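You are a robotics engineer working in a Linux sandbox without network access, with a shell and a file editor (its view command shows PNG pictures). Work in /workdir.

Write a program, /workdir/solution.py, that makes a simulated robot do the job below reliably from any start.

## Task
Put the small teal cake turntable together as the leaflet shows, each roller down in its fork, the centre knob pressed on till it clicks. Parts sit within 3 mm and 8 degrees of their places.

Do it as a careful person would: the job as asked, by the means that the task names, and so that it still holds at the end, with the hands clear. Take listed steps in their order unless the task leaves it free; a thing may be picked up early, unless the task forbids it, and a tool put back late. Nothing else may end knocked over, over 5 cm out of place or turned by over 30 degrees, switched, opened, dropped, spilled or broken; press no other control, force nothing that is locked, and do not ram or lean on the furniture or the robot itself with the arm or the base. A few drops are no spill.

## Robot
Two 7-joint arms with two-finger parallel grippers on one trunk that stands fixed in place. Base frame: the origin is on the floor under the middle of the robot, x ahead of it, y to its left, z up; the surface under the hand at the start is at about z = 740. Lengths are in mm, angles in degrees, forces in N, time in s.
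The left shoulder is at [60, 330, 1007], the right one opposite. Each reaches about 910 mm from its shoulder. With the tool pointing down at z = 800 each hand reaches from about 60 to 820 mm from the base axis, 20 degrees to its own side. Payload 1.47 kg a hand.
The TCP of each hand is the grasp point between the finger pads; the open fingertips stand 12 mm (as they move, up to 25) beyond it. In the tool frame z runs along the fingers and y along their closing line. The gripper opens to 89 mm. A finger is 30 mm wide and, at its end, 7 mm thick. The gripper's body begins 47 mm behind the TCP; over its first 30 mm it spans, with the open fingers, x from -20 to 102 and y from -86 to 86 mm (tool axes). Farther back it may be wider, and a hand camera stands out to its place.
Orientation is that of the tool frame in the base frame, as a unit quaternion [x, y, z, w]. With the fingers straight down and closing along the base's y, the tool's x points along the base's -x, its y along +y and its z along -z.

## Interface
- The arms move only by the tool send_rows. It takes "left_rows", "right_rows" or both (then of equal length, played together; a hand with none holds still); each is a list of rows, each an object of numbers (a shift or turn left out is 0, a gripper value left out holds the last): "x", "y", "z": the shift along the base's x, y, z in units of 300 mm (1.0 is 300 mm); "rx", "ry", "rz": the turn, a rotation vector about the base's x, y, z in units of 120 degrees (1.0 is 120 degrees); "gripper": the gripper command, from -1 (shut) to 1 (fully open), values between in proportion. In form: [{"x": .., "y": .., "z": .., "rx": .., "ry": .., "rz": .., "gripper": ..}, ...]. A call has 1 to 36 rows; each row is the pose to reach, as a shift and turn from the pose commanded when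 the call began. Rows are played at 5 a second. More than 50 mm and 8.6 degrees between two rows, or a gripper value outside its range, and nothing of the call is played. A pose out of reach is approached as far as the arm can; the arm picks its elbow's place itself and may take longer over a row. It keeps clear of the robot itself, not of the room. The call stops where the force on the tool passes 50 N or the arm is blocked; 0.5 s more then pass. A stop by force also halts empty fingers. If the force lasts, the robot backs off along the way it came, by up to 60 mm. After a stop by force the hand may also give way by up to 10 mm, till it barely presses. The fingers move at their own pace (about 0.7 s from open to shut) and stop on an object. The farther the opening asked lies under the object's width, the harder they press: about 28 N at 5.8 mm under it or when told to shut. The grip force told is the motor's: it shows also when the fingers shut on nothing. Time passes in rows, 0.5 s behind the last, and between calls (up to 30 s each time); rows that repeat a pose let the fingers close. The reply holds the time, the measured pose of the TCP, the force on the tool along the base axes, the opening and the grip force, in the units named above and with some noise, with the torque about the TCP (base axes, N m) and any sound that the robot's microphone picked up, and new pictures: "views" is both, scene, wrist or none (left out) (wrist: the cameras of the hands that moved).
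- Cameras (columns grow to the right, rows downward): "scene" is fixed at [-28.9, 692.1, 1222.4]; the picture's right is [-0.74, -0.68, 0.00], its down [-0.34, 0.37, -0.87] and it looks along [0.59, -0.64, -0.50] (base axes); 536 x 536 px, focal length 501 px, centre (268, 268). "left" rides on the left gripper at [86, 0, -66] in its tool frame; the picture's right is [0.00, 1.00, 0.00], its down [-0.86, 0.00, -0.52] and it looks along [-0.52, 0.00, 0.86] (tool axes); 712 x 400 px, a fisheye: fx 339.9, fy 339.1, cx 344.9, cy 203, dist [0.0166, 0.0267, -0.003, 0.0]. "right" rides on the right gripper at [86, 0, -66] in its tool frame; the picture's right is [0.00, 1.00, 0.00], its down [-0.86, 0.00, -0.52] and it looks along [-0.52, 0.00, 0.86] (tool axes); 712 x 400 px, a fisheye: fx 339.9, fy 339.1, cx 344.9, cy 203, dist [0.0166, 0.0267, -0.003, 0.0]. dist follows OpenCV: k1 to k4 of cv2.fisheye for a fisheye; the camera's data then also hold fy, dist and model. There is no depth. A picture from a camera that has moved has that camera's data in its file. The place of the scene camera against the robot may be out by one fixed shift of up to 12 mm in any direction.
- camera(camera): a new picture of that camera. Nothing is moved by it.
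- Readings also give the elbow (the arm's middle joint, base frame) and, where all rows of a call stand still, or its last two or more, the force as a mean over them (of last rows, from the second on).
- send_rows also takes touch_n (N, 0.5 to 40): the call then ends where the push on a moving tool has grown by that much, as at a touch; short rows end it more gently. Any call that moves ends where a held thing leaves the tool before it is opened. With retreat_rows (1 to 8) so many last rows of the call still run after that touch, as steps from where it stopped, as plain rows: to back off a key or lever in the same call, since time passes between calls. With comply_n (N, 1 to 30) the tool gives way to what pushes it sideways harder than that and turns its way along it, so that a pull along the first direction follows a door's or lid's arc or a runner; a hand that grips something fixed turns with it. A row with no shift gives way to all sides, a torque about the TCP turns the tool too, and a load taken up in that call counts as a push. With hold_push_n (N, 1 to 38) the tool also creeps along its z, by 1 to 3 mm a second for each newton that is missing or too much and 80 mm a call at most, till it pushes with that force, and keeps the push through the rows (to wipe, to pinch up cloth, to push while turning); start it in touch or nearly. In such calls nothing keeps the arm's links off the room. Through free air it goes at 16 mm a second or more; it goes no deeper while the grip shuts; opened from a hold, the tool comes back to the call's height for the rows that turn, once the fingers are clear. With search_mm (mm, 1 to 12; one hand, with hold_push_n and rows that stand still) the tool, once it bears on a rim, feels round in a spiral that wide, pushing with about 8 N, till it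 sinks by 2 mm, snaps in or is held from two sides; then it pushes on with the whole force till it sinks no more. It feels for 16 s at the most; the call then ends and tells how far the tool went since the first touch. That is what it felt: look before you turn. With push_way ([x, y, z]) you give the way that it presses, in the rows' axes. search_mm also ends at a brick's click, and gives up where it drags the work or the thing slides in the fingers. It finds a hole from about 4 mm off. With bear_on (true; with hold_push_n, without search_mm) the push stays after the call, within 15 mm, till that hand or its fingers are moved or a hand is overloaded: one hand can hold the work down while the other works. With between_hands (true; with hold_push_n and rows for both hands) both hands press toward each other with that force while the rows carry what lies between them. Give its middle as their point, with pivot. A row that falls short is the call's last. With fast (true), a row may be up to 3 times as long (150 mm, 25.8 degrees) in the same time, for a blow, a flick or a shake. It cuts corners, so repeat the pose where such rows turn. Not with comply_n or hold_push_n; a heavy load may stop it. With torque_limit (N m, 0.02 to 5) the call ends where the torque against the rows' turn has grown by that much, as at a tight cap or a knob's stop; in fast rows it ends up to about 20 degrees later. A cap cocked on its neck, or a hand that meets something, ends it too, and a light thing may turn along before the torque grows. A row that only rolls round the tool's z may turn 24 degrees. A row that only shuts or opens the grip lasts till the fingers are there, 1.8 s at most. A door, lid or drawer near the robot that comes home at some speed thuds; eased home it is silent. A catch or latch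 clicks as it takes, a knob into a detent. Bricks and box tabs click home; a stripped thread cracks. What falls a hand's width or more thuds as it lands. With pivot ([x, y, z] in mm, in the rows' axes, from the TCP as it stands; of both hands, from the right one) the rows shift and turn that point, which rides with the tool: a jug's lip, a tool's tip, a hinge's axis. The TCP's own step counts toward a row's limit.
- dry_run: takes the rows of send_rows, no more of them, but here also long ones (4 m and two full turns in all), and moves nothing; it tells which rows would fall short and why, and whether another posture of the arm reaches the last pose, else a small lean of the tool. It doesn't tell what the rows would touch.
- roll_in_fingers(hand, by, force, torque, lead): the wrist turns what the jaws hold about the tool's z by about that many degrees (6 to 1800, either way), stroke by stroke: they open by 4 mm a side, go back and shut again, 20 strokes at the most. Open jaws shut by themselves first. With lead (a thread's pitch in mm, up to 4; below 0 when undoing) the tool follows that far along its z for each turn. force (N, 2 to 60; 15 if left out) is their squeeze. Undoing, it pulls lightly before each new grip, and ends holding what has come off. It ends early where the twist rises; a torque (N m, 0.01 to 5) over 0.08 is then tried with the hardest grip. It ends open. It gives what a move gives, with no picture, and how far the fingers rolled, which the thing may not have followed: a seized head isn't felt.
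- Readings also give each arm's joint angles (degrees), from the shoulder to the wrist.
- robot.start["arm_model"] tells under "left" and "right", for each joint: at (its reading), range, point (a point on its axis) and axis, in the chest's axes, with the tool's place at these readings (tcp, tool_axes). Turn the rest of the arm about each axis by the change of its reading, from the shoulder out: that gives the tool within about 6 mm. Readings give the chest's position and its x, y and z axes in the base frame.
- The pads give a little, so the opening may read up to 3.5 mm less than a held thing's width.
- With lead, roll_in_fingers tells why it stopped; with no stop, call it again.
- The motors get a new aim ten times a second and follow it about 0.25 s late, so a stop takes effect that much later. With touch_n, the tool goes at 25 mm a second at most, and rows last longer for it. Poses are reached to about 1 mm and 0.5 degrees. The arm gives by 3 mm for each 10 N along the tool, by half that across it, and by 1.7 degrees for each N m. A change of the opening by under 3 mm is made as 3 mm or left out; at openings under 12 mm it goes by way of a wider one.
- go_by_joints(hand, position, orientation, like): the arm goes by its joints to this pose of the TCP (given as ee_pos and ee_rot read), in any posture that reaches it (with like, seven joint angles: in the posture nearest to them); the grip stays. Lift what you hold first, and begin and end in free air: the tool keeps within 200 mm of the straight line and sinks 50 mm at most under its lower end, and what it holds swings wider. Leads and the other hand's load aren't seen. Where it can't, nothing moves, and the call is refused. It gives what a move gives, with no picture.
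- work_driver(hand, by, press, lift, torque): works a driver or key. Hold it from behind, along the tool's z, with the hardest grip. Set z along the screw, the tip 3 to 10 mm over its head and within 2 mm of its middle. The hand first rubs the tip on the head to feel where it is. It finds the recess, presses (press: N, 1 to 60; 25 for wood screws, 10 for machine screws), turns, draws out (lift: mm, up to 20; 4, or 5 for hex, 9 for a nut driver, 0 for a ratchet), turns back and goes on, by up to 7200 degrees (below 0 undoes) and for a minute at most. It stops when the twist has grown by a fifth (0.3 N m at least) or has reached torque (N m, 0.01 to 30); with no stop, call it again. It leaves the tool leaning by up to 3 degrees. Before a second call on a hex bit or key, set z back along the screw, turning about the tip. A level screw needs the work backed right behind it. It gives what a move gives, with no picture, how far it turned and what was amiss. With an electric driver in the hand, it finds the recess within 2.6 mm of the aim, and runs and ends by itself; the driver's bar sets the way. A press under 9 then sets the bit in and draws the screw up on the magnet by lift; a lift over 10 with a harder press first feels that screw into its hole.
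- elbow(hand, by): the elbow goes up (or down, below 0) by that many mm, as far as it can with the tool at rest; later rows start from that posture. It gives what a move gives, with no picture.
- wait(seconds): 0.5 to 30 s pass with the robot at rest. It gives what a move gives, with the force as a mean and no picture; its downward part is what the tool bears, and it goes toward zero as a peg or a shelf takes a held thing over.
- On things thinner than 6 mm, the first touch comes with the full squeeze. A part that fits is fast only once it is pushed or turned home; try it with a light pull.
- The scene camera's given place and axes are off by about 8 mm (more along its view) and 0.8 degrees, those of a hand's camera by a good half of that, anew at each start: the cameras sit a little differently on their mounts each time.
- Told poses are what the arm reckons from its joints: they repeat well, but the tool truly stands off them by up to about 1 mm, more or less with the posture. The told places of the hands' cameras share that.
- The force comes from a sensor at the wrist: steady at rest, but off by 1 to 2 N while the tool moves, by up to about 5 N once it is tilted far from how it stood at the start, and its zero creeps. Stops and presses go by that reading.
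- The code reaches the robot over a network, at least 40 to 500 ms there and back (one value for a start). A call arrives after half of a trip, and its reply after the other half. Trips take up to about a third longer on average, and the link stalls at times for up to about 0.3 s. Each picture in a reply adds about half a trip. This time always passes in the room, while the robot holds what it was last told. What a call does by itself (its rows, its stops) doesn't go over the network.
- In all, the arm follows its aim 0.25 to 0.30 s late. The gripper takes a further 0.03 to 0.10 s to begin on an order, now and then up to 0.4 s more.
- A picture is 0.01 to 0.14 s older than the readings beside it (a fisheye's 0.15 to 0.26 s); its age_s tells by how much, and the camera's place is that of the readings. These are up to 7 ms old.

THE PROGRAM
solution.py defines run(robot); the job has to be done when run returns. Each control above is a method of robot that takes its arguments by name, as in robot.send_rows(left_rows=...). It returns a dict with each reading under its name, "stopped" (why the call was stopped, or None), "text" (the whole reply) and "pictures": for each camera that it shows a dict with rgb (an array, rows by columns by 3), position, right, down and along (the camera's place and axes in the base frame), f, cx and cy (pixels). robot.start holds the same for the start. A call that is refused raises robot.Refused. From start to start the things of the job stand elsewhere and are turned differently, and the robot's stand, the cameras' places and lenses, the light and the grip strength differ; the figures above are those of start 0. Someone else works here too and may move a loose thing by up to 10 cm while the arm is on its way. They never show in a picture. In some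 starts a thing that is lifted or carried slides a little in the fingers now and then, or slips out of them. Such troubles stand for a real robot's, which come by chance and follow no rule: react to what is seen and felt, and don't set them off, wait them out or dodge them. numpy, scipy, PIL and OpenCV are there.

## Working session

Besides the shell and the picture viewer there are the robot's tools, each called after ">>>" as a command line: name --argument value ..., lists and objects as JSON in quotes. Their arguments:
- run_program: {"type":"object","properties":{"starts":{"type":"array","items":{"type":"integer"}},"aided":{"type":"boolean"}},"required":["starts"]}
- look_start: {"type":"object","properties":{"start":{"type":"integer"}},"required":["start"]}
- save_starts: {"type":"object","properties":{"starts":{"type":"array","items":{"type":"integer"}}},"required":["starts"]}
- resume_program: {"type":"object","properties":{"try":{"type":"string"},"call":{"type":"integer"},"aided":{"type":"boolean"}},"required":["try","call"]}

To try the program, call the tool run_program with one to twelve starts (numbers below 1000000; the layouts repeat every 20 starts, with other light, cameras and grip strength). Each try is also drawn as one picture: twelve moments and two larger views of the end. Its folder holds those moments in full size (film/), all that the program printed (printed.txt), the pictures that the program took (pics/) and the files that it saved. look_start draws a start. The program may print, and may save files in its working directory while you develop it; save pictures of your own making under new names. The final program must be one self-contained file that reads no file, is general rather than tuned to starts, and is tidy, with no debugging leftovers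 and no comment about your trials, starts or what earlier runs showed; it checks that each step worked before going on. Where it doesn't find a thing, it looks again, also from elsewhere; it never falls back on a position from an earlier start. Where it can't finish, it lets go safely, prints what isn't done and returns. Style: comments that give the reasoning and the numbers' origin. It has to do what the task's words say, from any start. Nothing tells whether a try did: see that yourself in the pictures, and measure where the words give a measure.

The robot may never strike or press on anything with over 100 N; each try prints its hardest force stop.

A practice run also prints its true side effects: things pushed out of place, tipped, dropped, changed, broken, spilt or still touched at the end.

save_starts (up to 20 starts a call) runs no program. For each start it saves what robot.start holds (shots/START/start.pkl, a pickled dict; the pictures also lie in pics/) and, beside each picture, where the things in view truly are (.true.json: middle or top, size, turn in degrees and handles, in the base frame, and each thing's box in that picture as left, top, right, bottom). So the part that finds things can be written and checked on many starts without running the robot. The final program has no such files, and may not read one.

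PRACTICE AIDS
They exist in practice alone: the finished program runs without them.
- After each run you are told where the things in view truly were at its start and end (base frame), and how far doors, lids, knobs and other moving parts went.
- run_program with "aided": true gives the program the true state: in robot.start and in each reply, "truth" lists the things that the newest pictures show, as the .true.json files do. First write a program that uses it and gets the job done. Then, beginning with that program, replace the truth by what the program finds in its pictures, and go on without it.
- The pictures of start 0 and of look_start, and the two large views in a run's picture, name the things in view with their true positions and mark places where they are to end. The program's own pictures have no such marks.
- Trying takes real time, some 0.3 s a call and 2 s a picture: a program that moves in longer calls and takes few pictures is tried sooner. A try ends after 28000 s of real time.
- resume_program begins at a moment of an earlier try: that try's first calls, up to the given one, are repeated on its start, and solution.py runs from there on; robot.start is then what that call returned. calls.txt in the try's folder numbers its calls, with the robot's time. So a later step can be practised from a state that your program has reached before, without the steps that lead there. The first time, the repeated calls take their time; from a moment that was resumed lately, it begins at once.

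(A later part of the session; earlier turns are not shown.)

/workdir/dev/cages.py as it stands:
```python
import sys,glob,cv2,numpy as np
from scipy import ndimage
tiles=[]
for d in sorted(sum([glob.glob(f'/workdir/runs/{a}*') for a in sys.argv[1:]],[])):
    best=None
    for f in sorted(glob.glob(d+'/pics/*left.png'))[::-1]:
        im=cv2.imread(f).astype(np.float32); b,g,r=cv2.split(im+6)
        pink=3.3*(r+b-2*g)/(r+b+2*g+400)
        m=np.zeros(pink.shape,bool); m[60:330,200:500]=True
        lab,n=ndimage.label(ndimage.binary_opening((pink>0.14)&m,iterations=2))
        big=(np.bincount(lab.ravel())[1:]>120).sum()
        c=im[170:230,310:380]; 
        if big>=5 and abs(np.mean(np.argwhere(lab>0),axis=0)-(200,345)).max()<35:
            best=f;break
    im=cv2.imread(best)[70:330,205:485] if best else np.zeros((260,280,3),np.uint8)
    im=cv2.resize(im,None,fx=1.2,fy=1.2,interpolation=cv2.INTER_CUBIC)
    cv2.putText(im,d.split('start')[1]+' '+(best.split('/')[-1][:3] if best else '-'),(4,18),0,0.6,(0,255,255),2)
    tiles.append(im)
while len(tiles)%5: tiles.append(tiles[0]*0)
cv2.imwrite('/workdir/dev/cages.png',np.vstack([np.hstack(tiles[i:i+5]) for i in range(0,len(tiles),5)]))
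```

>>> run_program --starts '[1270,1271,1272,1273,1274,1275,1276,1277,1278,1279]'

```text
start 1270: the program ran to its end; ended at 759 s after 446 calls; force stops 0; side effects: none; picture: runs/040_start1270/film.png
truly, at the start (base frame, mm): turntable foot middle [459.0, 53.0, 771.0], turned -4.0 degrees; bronze bush middle [588.0, 38.0, 749.0], turned -40.0 degrees; roller cage middle [482.0, -143.0, 749.0], turned 117.0 degrees; turntable roller middle [658.0, 448.0, 759.0], turned -98.0 degrees; turntable roller middle [651.0, 395.0, 759.0], turned -98.0 degrees; turntable roller middle [644.0, 341.0, 759.0], turned -98.0 degrees; turntable roller middle [712.0, 414.0, 759.0], turned -98.0 degrees; turntable roller middle [705.0, 360.0, 759.0], turned -98.0 degrees; small platter middle [476.0, 381.0, 749.0], turned 68.0 degrees; centre knob middle [475.0, 208.0, 747.0], turned 111.0 degrees; cocoa tin middle [382.0, 630.0, 804.0], turned -90.0 degrees; turntable leaflet middle [719.0, 75.0, 883.0], turned -90.0 degrees; choc spread jar middle [622.0, 680.0, 796.0], turned -90.0 degrees; silicone seal middle [545.0, -279.0, 784.0], turned -90.0 degrees; roller holder middle [680.0, 392.0, 746.0], turned -98.0 degrees; birthday candle middle [446.0, 778.0, 788.0], turned -90.0 degrees
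truly, at the end (base frame, mm): turntable foot middle [460.0, 53.0, 771.0], turned -4.0 degrees; roller cage middle [460.0, 54.0, 770.0], turned 56.0 degrees; turntable roller middle [427.0, 94.0, 771.0], turned 36.0 degrees; small platter middle [459.0, 53.0, 782.0], turned -50.0 degrees; centre knob middle [460.0, 53.0, 800.0], turned 92.0 degrees; cocoa tin middle [382.0, 630.0, 804.0], turned -90.0 degrees; finger grip middle [415.0, -480.0, 753.0], turned -90.0 degrees; nozzle ring middle [435.0, -360.0, 751.0], turned -90.0 degrees; roller holder middle [679.0, 391.0, 746.0], turned -98.0 degrees; star nozzle middle [545.0, -349.0, 774.0], turned -90.0 degrees; syringe stand middle [540.0, -480.0, 772.0], turned -90.0 degrees; silicone seal middle [545.0, -279.0, 784.0], turned -90.0 degrees; choc spread jar middle [622.0, 680.0, 796.0], turned -90.0 degrees; nozzle holder middle [545.0, -315.0, 762.0], turned -90.0 degrees; birthday candle middle [446.0, 778.0, 788.0], turned -90.0 degrees; cake pillar middle [498.0, 792.0, 798.0], turned -90.0 degrees
The turntable is together.

start 1271: the program ran to its end; ended at 710 s after 430 calls; force stops 0; side effects: none; picture: runs/040_start1271/film.png
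truly, at the start (base frame, mm): turntable foot middle [516.0, 81.0, 771.0], turned -80.0 degrees; bronze bush middle [382.0, 177.0, 749.0], turned -77.0 degrees; roller cage middle [516.0, -159.0, 749.0], turned 172.0 degrees; turntable roller middle [646.0, 420.0, 759.0], turned -89.0 degrees; turntable roller middle [647.0, 366.0, 759.0], turned -89.0 degrees; turntable roller middle [648.0, 312.0, 759.0], turned -89.0 degrees; turntable roller middle [705.0, 393.0, 759.0], turned -89.0 degrees; turntable roller middle [706.0, 339.0, 759.0], turned -89.0 degrees; small platter middle [488.0, 322.0, 749.0], turned -100.0 degrees; centre knob middle [608.0, -42.0, 747.0], turned 78.0 degrees; turntable leaflet middle [719.0, 25.0, 883.0], turned -90.0 degrees; silicone seal middle [545.0, -329.0, 784.0], turned -90.0 degrees; nozzle holder middle [545.0, -365.0, 762.0], turned -90.0 degrees; cocoa tin middle [382.0, 580.0, 804.0], turned -90.0 degrees; star nozzle middle [545.0, -399.0, 774.0], turned -90.0 degrees
truly, at the end (base frame, mm): turntable foot middle [516.0, 81.0, 771.0], turned -80.0 degrees; roller cage middle [516.0, 79.0, 769.0], turned -89.0 degrees; turntable roller middle [485.0, 122.0, 771.0], turned -140.0 degrees; small platter middle [515.0, 80.0, 782.0], turned 131.0 degrees; centre knob middle [516.0, 81.0, 800.0], turned 135.0 degrees; cocoa tin middle [382.0, 580.0, 804.0], turned -90.0 degrees; nozzle ring middle [435.0, -410.0, 751.0], turned -90.0 degrees; finger grip middle [415.0, -530.0, 753.0], turned -90.0 degrees; roller holder middle [676.0, 366.0, 746.0], turned -89.0 degrees; choc spread jar middle [622.0, 630.0, 796.0], turned -90.0 degrees; star nozzle middle [545.0, -399.0, 774.0], turned -90.0 degrees; silicone seal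 middle [545.0, -329.0, 784.0], turned -90.0 degrees; birthday candle middle [446.0, 728.0, 788.0], turned -90.0 degrees; nozzle holder middle [545.0, -365.0, 762.0], turned -90.0 degrees; syringe stand middle [540.0, -530.0, 772.0], turned -90.0 degrees; cake pillar middle [498.0, 742.0, 798.0], turned -90.0 degrees
Trying again: the knob has slid in the fingers
The turntable is together.

start 1272: the program ran to its end; ended at 873 s after 425 calls; force stops 0; side effects: none; picture: runs/040_start1272/film.png
truly, at the start (base frame, mm): turntable foot middle [517.0, 87.0, 771.0], turned -82.0 degrees; bronze bush middle [394.0, 140.0, 749.0], turned 77.0 degrees; roller cage middle [465.0, -149.0, 749.0], turned -52.0 degrees; turntable roller middle [650.0, 429.0, 759.0], turned -94.0 degrees; turntable roller middle [646.0, 375.0, 759.0], turned -94.0 degrees; turntable roller middle [643.0, 321.0, 759.0], turned -94.0 degrees; turntable roller middle [706.0, 398.0, 759.0], turned -94.0 degrees; turntable roller middle [703.0, 344.0, 759.0], turned -94.0 degrees; small platter middle [493.0, 289.0, 749.0], turned -1.0 degrees; centre knob middle [582.0, 442.0, 747.0], turned -90.0 degrees; cocoa tin middle [382.0, 580.0, 804.0], turned -90.0 degrees; turntable leaflet middle [706.0, 17.0, 883.0], turned -91.0 degrees; choc spread jar middle [622.0, 630.0, 796.0], turned -90.0 degrees; roller holder middle [675.0, 374.0, 746.0], turned -94.0 degrees; birthday candle middle [446.0, 728.0, 788.0], turned -90.0 degrees; cake pillar middle [498.0, 742.0, 798.0], turned -90.0 degrees
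truly, at the end (base frame, mm): turntable foot middle [517.0, 87.0, 771.0], turned -82.0 degrees; roller cage middle [518.0, 89.0, 769.0], turned 55.0 degrees; turntable roller middle [486.0, 129.0, 771.0], turned -142.0 degrees; small platter middle [517.0, 87.0, 782.0], turned -41.0 degrees; centre knob middle [517.0, 87.0, 800.0], turned -128.0 degrees; cocoa tin middle [382.0, 580.0, 804.0], turned -90.0 degrees; nozzle ring middle [435.0, -410.0, 751.0], turned -90.0 degrees; finger grip middle [415.0, -530.0, 753.0], turned -90.0 degrees; roller holder middle [675.0, 374.0, 746.0], turned -94.0 degrees; choc spread jar middle [622.0, 630.0, 796.0], turned -90.0 degrees; star nozzle middle [545.0, -399.0, 774.0], turned -90.0 degrees; silicone seal middle [545.0, -329.0, 784.0], turned -90.0 degrees; nozzle holder middle [545.0, -365.0, 762.0], turned -90.0 degrees; syringe stand middle [540.0, -530.0, 772.0], turned -90.0 degrees
Trying again: the knob is no longer there
The turntable is together.

start 1273: the program ran to its end; ended at 665 s after 393 calls; force stops 0; side effects: none; picture: runs/040_start1273/film.png
truly, at the start (base frame, mm): turntable foot middle [427.0, 82.0, 771.0], turned -92.0 degrees; bronze bush middle [314.0, -19.0, 749.0], turned 170.0 degrees; roller cage middle [438.0, -120.0, 749.0], turned -6.0 degrees; turntable roller middle [530.0, 396.0, 759.0], turned -78.0 degrees; turntable roller middle [541.0, 344.0, 759.0], turned -78.0 degrees; turntable roller middle [553.0, 291.0, 759.0], turned -78.0 degrees; turntable roller middle [593.0, 382.0, 759.0], turned -78.0 degrees; turntable roller middle [604.0, 329.0, 759.0], turned -78.0 degrees; small platter middle [381.0, 357.0, 749.0], turned 95.0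 degrees; centre knob middle [309.0, -83.0, 747.0], turned -46.0 degrees; cocoa tin middle [282.0, 580.0, 804.0], turned -90.0 degrees; choc spread jar middle [522.0, 630.0, 796.0], turned -90.0 degrees; turntable leaflet middle [619.0, 25.0, 883.0], turned -90.0 degrees; cake pillar middle [398.0, 742.0, 798.0], turned -90.0 degrees; birthday candle middle [346.0, 728.0, 788.0], turned -90.0 degrees; roller holder middle [570.0, 351.0, 746.0], turned -78.0 degrees
truly, at the end (base frame, mm): turntable foot middle [427.0, 82.0, 771.0], turned -92.0 degrees; roller cage middle [426.0, 80.0, 769.0], turned -90.0 degrees; turntable roller middle [395.0, 124.0, 771.0], turned 34.0 degrees; small platter middle [426.0, 82.0, 782.0], turned 130.0 degrees; centre knob middle [427.0, 82.0, 800.0], turned -16.0 degrees; roller holder middle [569.0, 351.0, 746.0], turned -78.0 degrees; cocoa tin middle [282.0, 580.0, 804.0], turned -90.0 degrees; choc spread jar middle [522.0, 630.0, 796.0], turned -90.0 degrees; star nozzle middle [445.0, -399.0, 774.0], turned -90.0 degrees; nozzle ring middle [335.0, -410.0, 751.0], turned -90.0 degrees; silicone seal middle [445.0, -329.0, 784.0], turned -90.0 degrees; finger grip middle [315.0, -530.0, 753.0], turned -90.0 degrees; nozzle holder middle [445.0, -365.0, 762.0], turned -90.0 degrees; syringe stand middle [440.0, -530.0, 772.0], turned -90.0 degrees; syringe leaflet middle [619.0, -530.0, 883.0], turned -90.0 degrees; cake pillar middle [398.0, 742.0, 798.0], turned -90.0 degrees
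The turntable is together.

start 1274: the program ran to its end; ended at 638 s after 378 calls; force stops 0; side effects: none; picture: runs/040_start1274/film.png
truly, at the start (base frame, mm): turntable foot middle [517.0, 109.0, 771.0], turned -103.0 degrees; bronze bush middle [408.0, -30.0, 749.0], turned 25.0 degrees; roller cage middle [466.0, -164.0, 749.0], turned -50.0 degrees; turntable roller middle [656.0, 403.0, 759.0], turned -90.0 degrees; turntable roller middle [656.0, 349.0, 759.0], turned -90.0 degrees; turntable roller middle [656.0, 295.0, 759.0], turned -90.0 degrees; turntable roller middle [714.0, 376.0, 759.0], turned -90.0 degrees; turntable roller middle [714.0, 322.0, 759.0], turned -90.0 degrees; small platter middle [522.0, 352.0, 749.0], turned -178.0 degrees; centre knob middle [514.0, -37.0, 747.0], turned 90.0 degrees; cocoa tin middle [382.0, 580.0, 804.0], turned -90.0 degrees; turntable leaflet middle [719.0, 25.0, 883.0], turned -90.0 degrees; choc spread jar middle [622.0, 630.0, 796.0], turned -90.0 degrees; roller holder middle [685.0, 350.0, 746.0], turned -90.0 degrees; silicone seal middle [545.0, -329.0, 784.0], turned -90.0 degrees; birthday candle middle [446.0, 728.0, 788.0], turned -90.0 degrees
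truly, at the end (base frame, mm): turntable foot middle [517.0, 109.0, 771.0], turned -103.0 degrees; roller cage middle [518.0, 111.0, 769.0], turned 55.0 degrees; turntable roller middle [486.0, 152.0, 771.0], turned -141.0 degrees; small platter middle [517.0, 109.0, 782.0], turned 140.0 degrees; centre knob middle [517.0, 109.0, 800.0], turned 101.0 degrees; cocoa tin middle [382.0, 580.0, 804.0], turned -90.0 degrees; nozzle ring middle [435.0, -410.0, 751.0], turned -90.0 degrees; finger grip middle [415.0, -530.0, 753.0], turned -90.0 degrees; choc spread jar middle [622.0, 630.0, 796.0], turned -90.0 degrees; roller holder middle [685.0, 350.0, 746.0], turned -90.0 degrees; star nozzle middle [545.0, -399.0, 774.0], turned -90.0 degrees; silicone seal middle [545.0, -329.0, 784.0], turned -90.0 degrees; nozzle holder middle [545.0, -365.0, 762.0], turned -90.0 degrees; syringe stand middle [540.0, -530.0, 772.0], turned -90.0 degrees
The turntable is together.

start 1275: the program ran to its end; ended at 815 s after 409 calls; force stops 0; side effects: none; picture: runs/040_start1275/film.png
truly, at the start (base frame, mm): turntable foot middle [509.0, 58.0, 771.0], turned -80.0 degrees; bronze bush middle [384.0, 36.0, 749.0], turned -177.0 degrees; roller cage middle [433.0, -138.0, 749.0], turned 77.0 degrees; turntable roller middle [636.0, 387.0, 759.0], turned -88.0 degrees; turntable roller middle [638.0, 333.0, 759.0], turned -88.0 degrees; turntable roller middle [639.0, 279.0, 759.0], turned -88.0 degrees; turntable roller middle [695.0, 361.0, 759.0], turned -88.0 degrees; turntable roller middle [697.0, 307.0, 759.0], turned -88.0 degrees; small platter middle [490.0, 309.0, 749.0], turned -97.0 degrees; centre knob middle [381.0, 109.0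, 747.0], turned -90.0 degrees; turntable leaflet middle [705.0, -9.0, 883.0], turned -93.0 degrees; silicone seal middle [545.0, -329.0, 784.0], turned -90.0 degrees; cocoa tin middle [382.0, 580.0, 804.0], turned -90.0 degrees; nozzle holder middle [545.0, -365.0, 762.0], turned -90.0 degrees; star nozzle middle [545.0, -399.0, 774.0], turned -90.0 degrees; roller holder middle [667.0, 334.0, 746.0], turned -88.0 degrees
truly, at the end (base frame, mm): turntable foot middle [509.0, 58.0, 771.0], turned -80.0 degrees; roller cage middle [508.0, 57.0, 769.0], turned -161.0 degrees; turntable roller middle [478.0, 99.0, 771.0], turned -141.0 degrees; small platter middle [508.0, 57.0, 782.0], turned 131.0 degrees; centre knob middle [509.0, 58.0, 800.0], turned -79.0 degrees; cocoa tin middle [382.0, 580.0, 804.0], turned -90.0 degrees; nozzle ring middle [435.0, -410.0, 751.0], turned -90.0 degrees; finger grip middle [415.0, -530.0, 753.0], turned -90.0 degrees; roller holder middle [667.0, 334.0, 746.0], turned -88.0 degrees; star nozzle middle [545.0, -399.0, 774.0], turned -90.0 degrees; silicone seal middle [545.0, -329.0, 784.0], turned -90.0 degrees; nozzle holder middle [545.0, -365.0, 762.0], turned -90.0 degrees; syringe stand middle [540.0, -530.0, 772.0], turned -90.0 degrees; syringe leaflet middle [719.0, -530.0, 883.0], turned -90.0 degrees
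The turntable is together.

start 1276: the program ran to its end; ended at 630 s after 396 calls; force stops 0; side effects: none; picture: runs/040_start1276/film.png
truly, at the start (base frame, mm): turntable foot middle [447.0, 112.0, 771.0], turned 89.0 degrees; bronze bush middle [566.0, 169.0, 749.0], turned 144.0 degrees; roller cage middle [512.0, -103.0, 749.0], turned 138.0 degrees; turntable roller middle [647.0, 405.0, 759.0], turned -83.0 degrees; turntable roller middle [653.0, 352.0, 759.0], turned -83.0 degrees; turntable roller middle [660.0, 298.0, 759.0], turned -83.0 degrees; turntable roller middle [708.0, 385.0, 759.0], turned -83.0 degrees; turntable roller middle [714.0, 332.0, 759.0], turned -83.0 degrees; small platter middle [485.0, 328.0, 749.0], turned 72.0 degrees; centre knob middle [378.0, -62.0, 747.0], turned -156.0 degrees; turntable leaflet middle [706.0, 48.0, 883.0], turned -89.0 degrees; silicone seal middle [545.0, -279.0, 784.0], turned -90.0 degrees; cocoa tin middle [382.0, 630.0, 804.0], turned -90.0 degrees; nozzle holder middle [545.0, -315.0, 762.0], turned -90.0 degrees; star nozzle middle [545.0, -349.0, 774.0], turned -90.0 degrees; roller holder middle [682.0, 356.0, 746.0], turned -83.0 degrees
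truly, at the end (base frame, mm): turntable foot middle [447.0, 112.0, 771.0], turned 89.0 degrees; roller cage middle [446.0, 111.0, 769.0], turned -162.0 degrees; turntable roller middle [416.0, 153.0, 771.0], turned -142.0 degrees; small platter middle [446.0, 111.0, 782.0], turned -40.0 degrees; centre knob middle [447.0, 112.0, 800.0], turned -135.0 degrees; cocoa tin middle [382.0, 630.0, 804.0], turned -90.0 degrees; finger grip middle [415.0, -480.0, 753.0], turned -90.0 degrees; nozzle ring middle [435.0, -360.0, 751.0], turned -90.0 degrees; roller holder middle [682.0, 355.0, 746.0], turned -83.0 degrees; star nozzle middle [545.0, -349.0, 774.0], turned -90.0 degrees; syringe stand middle [540.0, -480.0, 772.0], turned -90.0 degrees; silicone seal middle [545.0, -279.0, 784.0], turned -90.0 degrees; choc spread jar middle [622.0, 680.0, 796.0], turned -90.0 degrees; nozzle holder middle [545.0, -315.0, 762.0], turned -90.0 degrees; birthday candle middle [446.0, 778.0, 788.0], turned -90.0 degrees; syringe leaflet middle [719.0, -480.0, 883.0], turned -90.0 degrees
The turntable is together.

start 1277: the program ran to its end; ended at 734 s after 424 calls; force stops 0; side effects: none; picture: runs/040_start1277/film.png
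truly, at the start (base frame, mm): turntable foot middle [492.0, 98.0, 771.0], turned -85.0 degrees; bronze bush middle [416.0, -142.0, 749.0], turned -99.0 degrees; roller cage middle [542.0, -119.0, 749.0], turned -25.0 degrees; turntable roller middle [667.0, 390.0, 759.0], turned -91.0 degrees; turntable roller middle [666.0, 336.0, 759.0], turned -91.0 degrees; turntable roller middle [665.0, 282.0, 759.0], turned -91.0 degrees; turntable roller middle [724.0, 362.0, 759.0], turned -91.0 degrees; turntable roller middle [724.0, 308.0, 759.0], turned -91.0 degrees; small platter middle [518.0, 326.0, 749.0], turned -89.0 degrees; centre knob middle [373.0, 163.0, 747.0], turned -90.0 degrees; turntable leaflet middle [719.0, 25.0, 883.0], turned -90.0 degrees; cocoa tin middle [382.0, 580.0, 804.0], turned -90.0 degrees; silicone seal middle [545.0, -329.0, 784.0], turned -90.0 degrees; choc spread jar middle [622.0, 630.0, 796.0], turned -90.0 degrees; nozzle holder middle [545.0, -365.0, 762.0], turned -90.0 degrees; star nozzle middle [545.0, -399.0, 774.0], turned -90.0 degrees
truly, at the end (base frame, mm): turntable foot middle [492.0, 97.0, 771.0], turned -85.0 degrees; roller cage middle [493.0, 96.0, 769.0], turned -90.0 degrees; turntable roller middle [461.0, 140.0, 771.0], turned 34.0 degrees; small platter middle [492.0, 97.0, 782.0], turned 140.0 degrees; centre knob middle [492.0, 97.0, 800.0], turned -91.0 degrees; cocoa tin middle [382.0, 580.0, 804.0], turned -90.0 degrees; nozzle ring middle [435.0, -410.0, 751.0], turned -90.0 degrees; finger grip middle [415.0, -530.0, 753.0], turned -90.0 degrees; choc spread jar middle [622.0, 630.0, 796.0], turned -90.0 degrees; star nozzle middle [545.0, -399.0, 774.0], turned -90.0 degrees; roller holder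 middle [695.0, 336.0, 746.0], turned -91.0 degrees; silicone seal middle [545.0, -329.0, 784.0], turned -90.0 degrees; nozzle holder middle [545.0, -365.0, 762.0], turned -90.0 degrees; syringe stand middle [540.0, -530.0, 772.0], turned -90.0 degrees
The turntable is together.

start 1278: the program ran to its end; ended at 666 s after 423 calls; force stops 0; side effects: none; picture: runs/040_start1278/film.png
truly, at the start (base frame, mm): turntable foot middle [511.0, 159.0, 771.0], turned -91.0 degrees; bronze bush middle [386.0, 262.0, 749.0], turned 130.0 degrees; roller cage middle [484.0, -66.0, 749.0], turned -84.0 degrees; turntable roller middle [661.0, 437.0, 759.0], turned -90.0 degrees; turntable roller middle [661.0, 383.0, 759.0], turned -90.0 degrees; turntable roller middle [660.0, 329.0, 759.0], turned -90.0 degrees; turntable roller middle [719.0, 410.0, 759.0], turned -90.0 degrees; turntable roller middle [718.0, 356.0, 759.0], turned -90.0 degrees; small platter middle [499.0, 415.0, 749.0], turned 164.0 degrees; centre knob middle [543.0, 268.0, 747.0], turned -179.0 degrees; cocoa tin middle [382.0, 630.0, 804.0], turned -90.0 degrees; choc spread jar middle [622.0, 680.0, 796.0], turned -90.0 degrees; birthday candle middle [446.0, 778.0, 788.0], turned -90.0 degrees; turntable leaflet middle [706.0, 18.0, 883.0], turned -88.0 degrees; cake pillar middle [498.0, 792.0, 798.0], turned -90.0 degrees; silicone seal middle [545.0, -279.0, 784.0], turned -90.0 degrees
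truly, at the end (base frame, mm): turntable foot middle [511.0, 159.0, 771.0], turned -91.0 degrees; roller cage middle [510.0, 158.0, 769.0], turned -160.0 degrees; turntable roller middle [479.0, 200.0, 771.0], turned 36.0 degrees; small platter middle [511.0, 159.0, 782.0], turned 140.0 degrees; centre knob middle [511.0, 159.0, 800.0], turned 172.0 degrees; cocoa tin middle [382.0, 630.0, 804.0], turned -90.0 degrees; finger grip middle [415.0, -480.0, 753.0], turned -90.0 degrees; nozzle ring middle [435.0, -360.0, 751.0], turned -90.0 degrees; roller holder middle [690.0, 384.0, 746.0], turned -90.0 degrees; star nozzle middle [545.0, -349.0, 774.0], turned -90.0 degrees; syringe stand middle [540.0, -480.0, 772.0], turned -90.0 degrees; silicone seal middle [545.0, -279.0, 784.0], turned -90.0 degrees; choc spread jar middle [622.0, 680.0, 796.0], turned -90.0 degrees; nozzle holder middle [545.0, -315.0, 762.0], turned -90.0 degrees; syringe leaflet middle [719.0, -480.0, 883.0], turned -90.0 degrees
The turntable is together.

start 1279: the program ran to its end; ended at 678 s after 439 calls; force stops 0; side effects: none; picture: runs/040_start1279/film.png
truly, at the start (base frame, mm): turntable foot middle [414.0, 118.0, 771.0], turned -109.0 degrees; bronze bush middle [273.0, -162.0, 749.0], turned 86.0 degrees; roller cage middle [403.0, -94.0, 749.0], turned -50.0 degrees; turntable roller middle [533.0, 386.0, 759.0], turned -94.0 degrees; turntable roller middle [529.0, 332.0, 759.0], turned -94.0 degrees; turntable roller middle [526.0, 278.0, 759.0], turned -94.0 degrees; turntable roller middle [589.0, 355.0, 759.0], turned -94.0 degrees; turntable roller middle [585.0, 301.0, 759.0], turned -94.0 degrees; small platter middle [376.0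, 391.0, 749.0], turned -175.0 degrees; centre knob middle [267.0, 69.0, 747.0], turned 41.0 degrees; turntable leaflet middle [619.0, 25.0, 883.0], turned -90.0 degrees; cocoa tin middle [282.0, 580.0, 804.0], turned -90.0 degrees; roller holder middle [558.0, 331.0, 746.0], turned -94.0 degrees; choc spread jar middle [522.0, 630.0, 796.0], turned -90.0 degrees; silicone seal middle [445.0, -329.0, 784.0], turned -90.0 degrees; nozzle holder middle [445.0, -365.0, 762.0], turned -90.0 degrees
truly, at the end (base frame, mm): turntable foot middle [342.0, 180.0, 771.0], turned -108.0 degrees; roller cage middle [343.0, 181.0, 769.0], turned 55.0 degrees; turntable roller middle [310.0, 221.0, 771.0], turned 40.0 degrees; small platter middle [341.0, 180.0, 782.0], turned 140.0 degrees; centre knob middle [342.0, 180.0, 800.0], turned 60.0 degrees; roller holder middle [558.0, 330.0, 746.0], turned -94.0 degrees; cocoa tin middle [282.0, 580.0, 804.0], turned -90.0 degrees; choc spread jar middle [522.0, 630.0, 796.0], turned -90.0 degrees; star nozzle middle [445.0, -399.0, 774.0], turned -90.0 degrees; nozzle ring middle [335.0, -410.0, 751.0], turned -90.0 degrees; silicone seal middle [445.0, -329.0, 784.0], turned -90.0 degrees; finger grip middle [315.0, -530.0, 753.0], turned -90.0 degrees; nozzle holder middle [445.0, -365.0, 762.0], turned -90.0 degrees; syringe stand middle [440.0, -530.0, 772.0], turned -90.0 degrees; syringe leaflet middle [619.0, -530.0, 883.0], turned -90.0 degrees; birthday candle middle [346.0, 728.0, 788.0], turned -90.0 degrees
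Looking again: the pictures of the foot do not agree
The turntable is together.
```

```bash
cd /workdir && python3 dev/cages.py 039 040 && cmp solution.py runs/040_start1279/solution.py && cmp solution.py dev/final_v3.py && echo "solution.py is the tested file" && cat runs/03[89]_*/printed.txt runs/040_*/printed.txt | sed -E 's/row [0-9]+/row N/' | sort | uniq -c; grep -l -E "left the tool|slipped" runs/03[89]_*/printed.txt runs/040_*/printed.txt
```

```text
solution.py is the tested file
      3 Looking again: the pictures of the foot do not agree
     30 The turntable is together.
      4 Trying again: stopped in row N (left hand): the held thing left the tool; the commanded pose is now the measured one
      1 Trying again: the bush has slid in the fingers
      1 Trying again: the bush is no longer there
      2 Trying again: the cage is no longer there
      1 Trying again: the knob has slid in the fingers
      3 Trying again: the knob is no longer there
      2 Trying again: the platter has slipped out
      1 Trying again: the platter is no longer there
      1 Trying again: the roller does not go in
runs/038_start151/printed.txt
runs/038_start157/printed.txt
runs/039_start1262/printed.txt
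runs/039_start1264/printed.txt
runs/039_start1266/printed.txt
```

View /workdir/dev/cages.png

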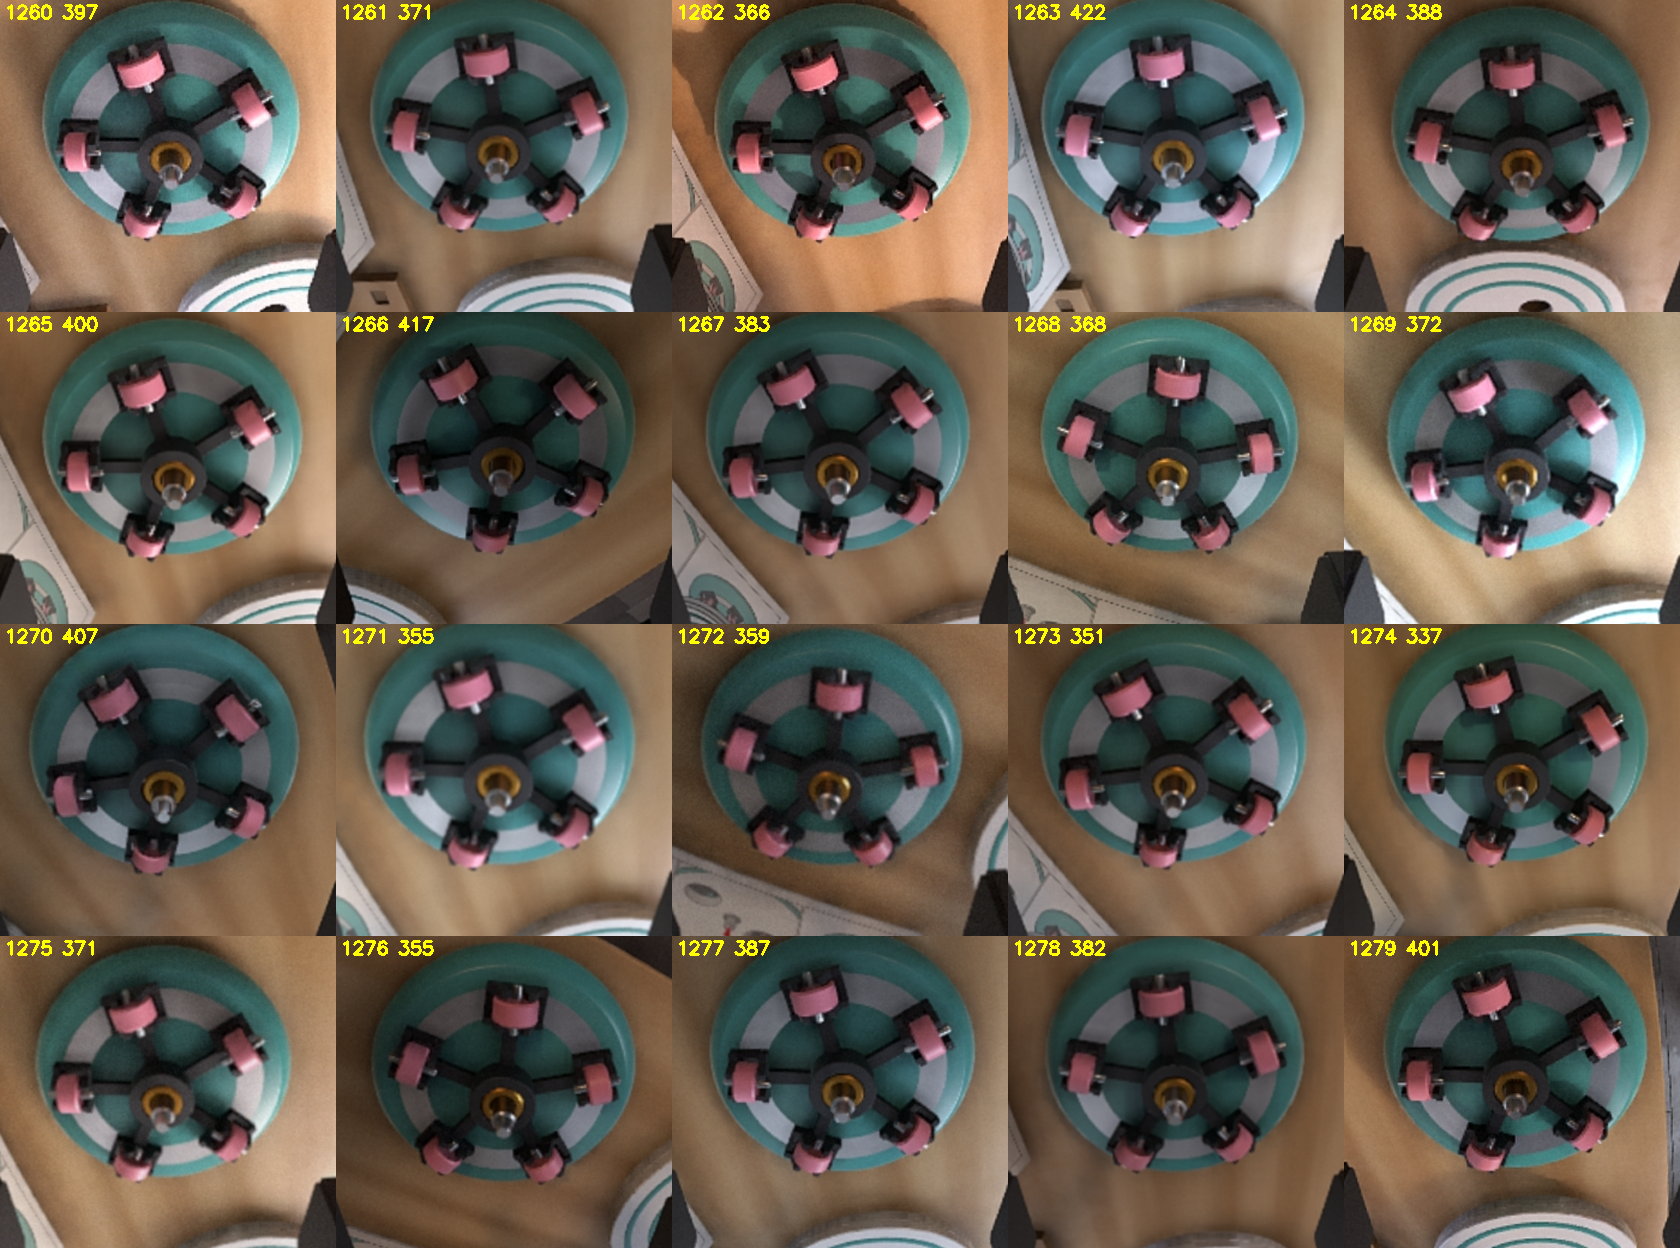

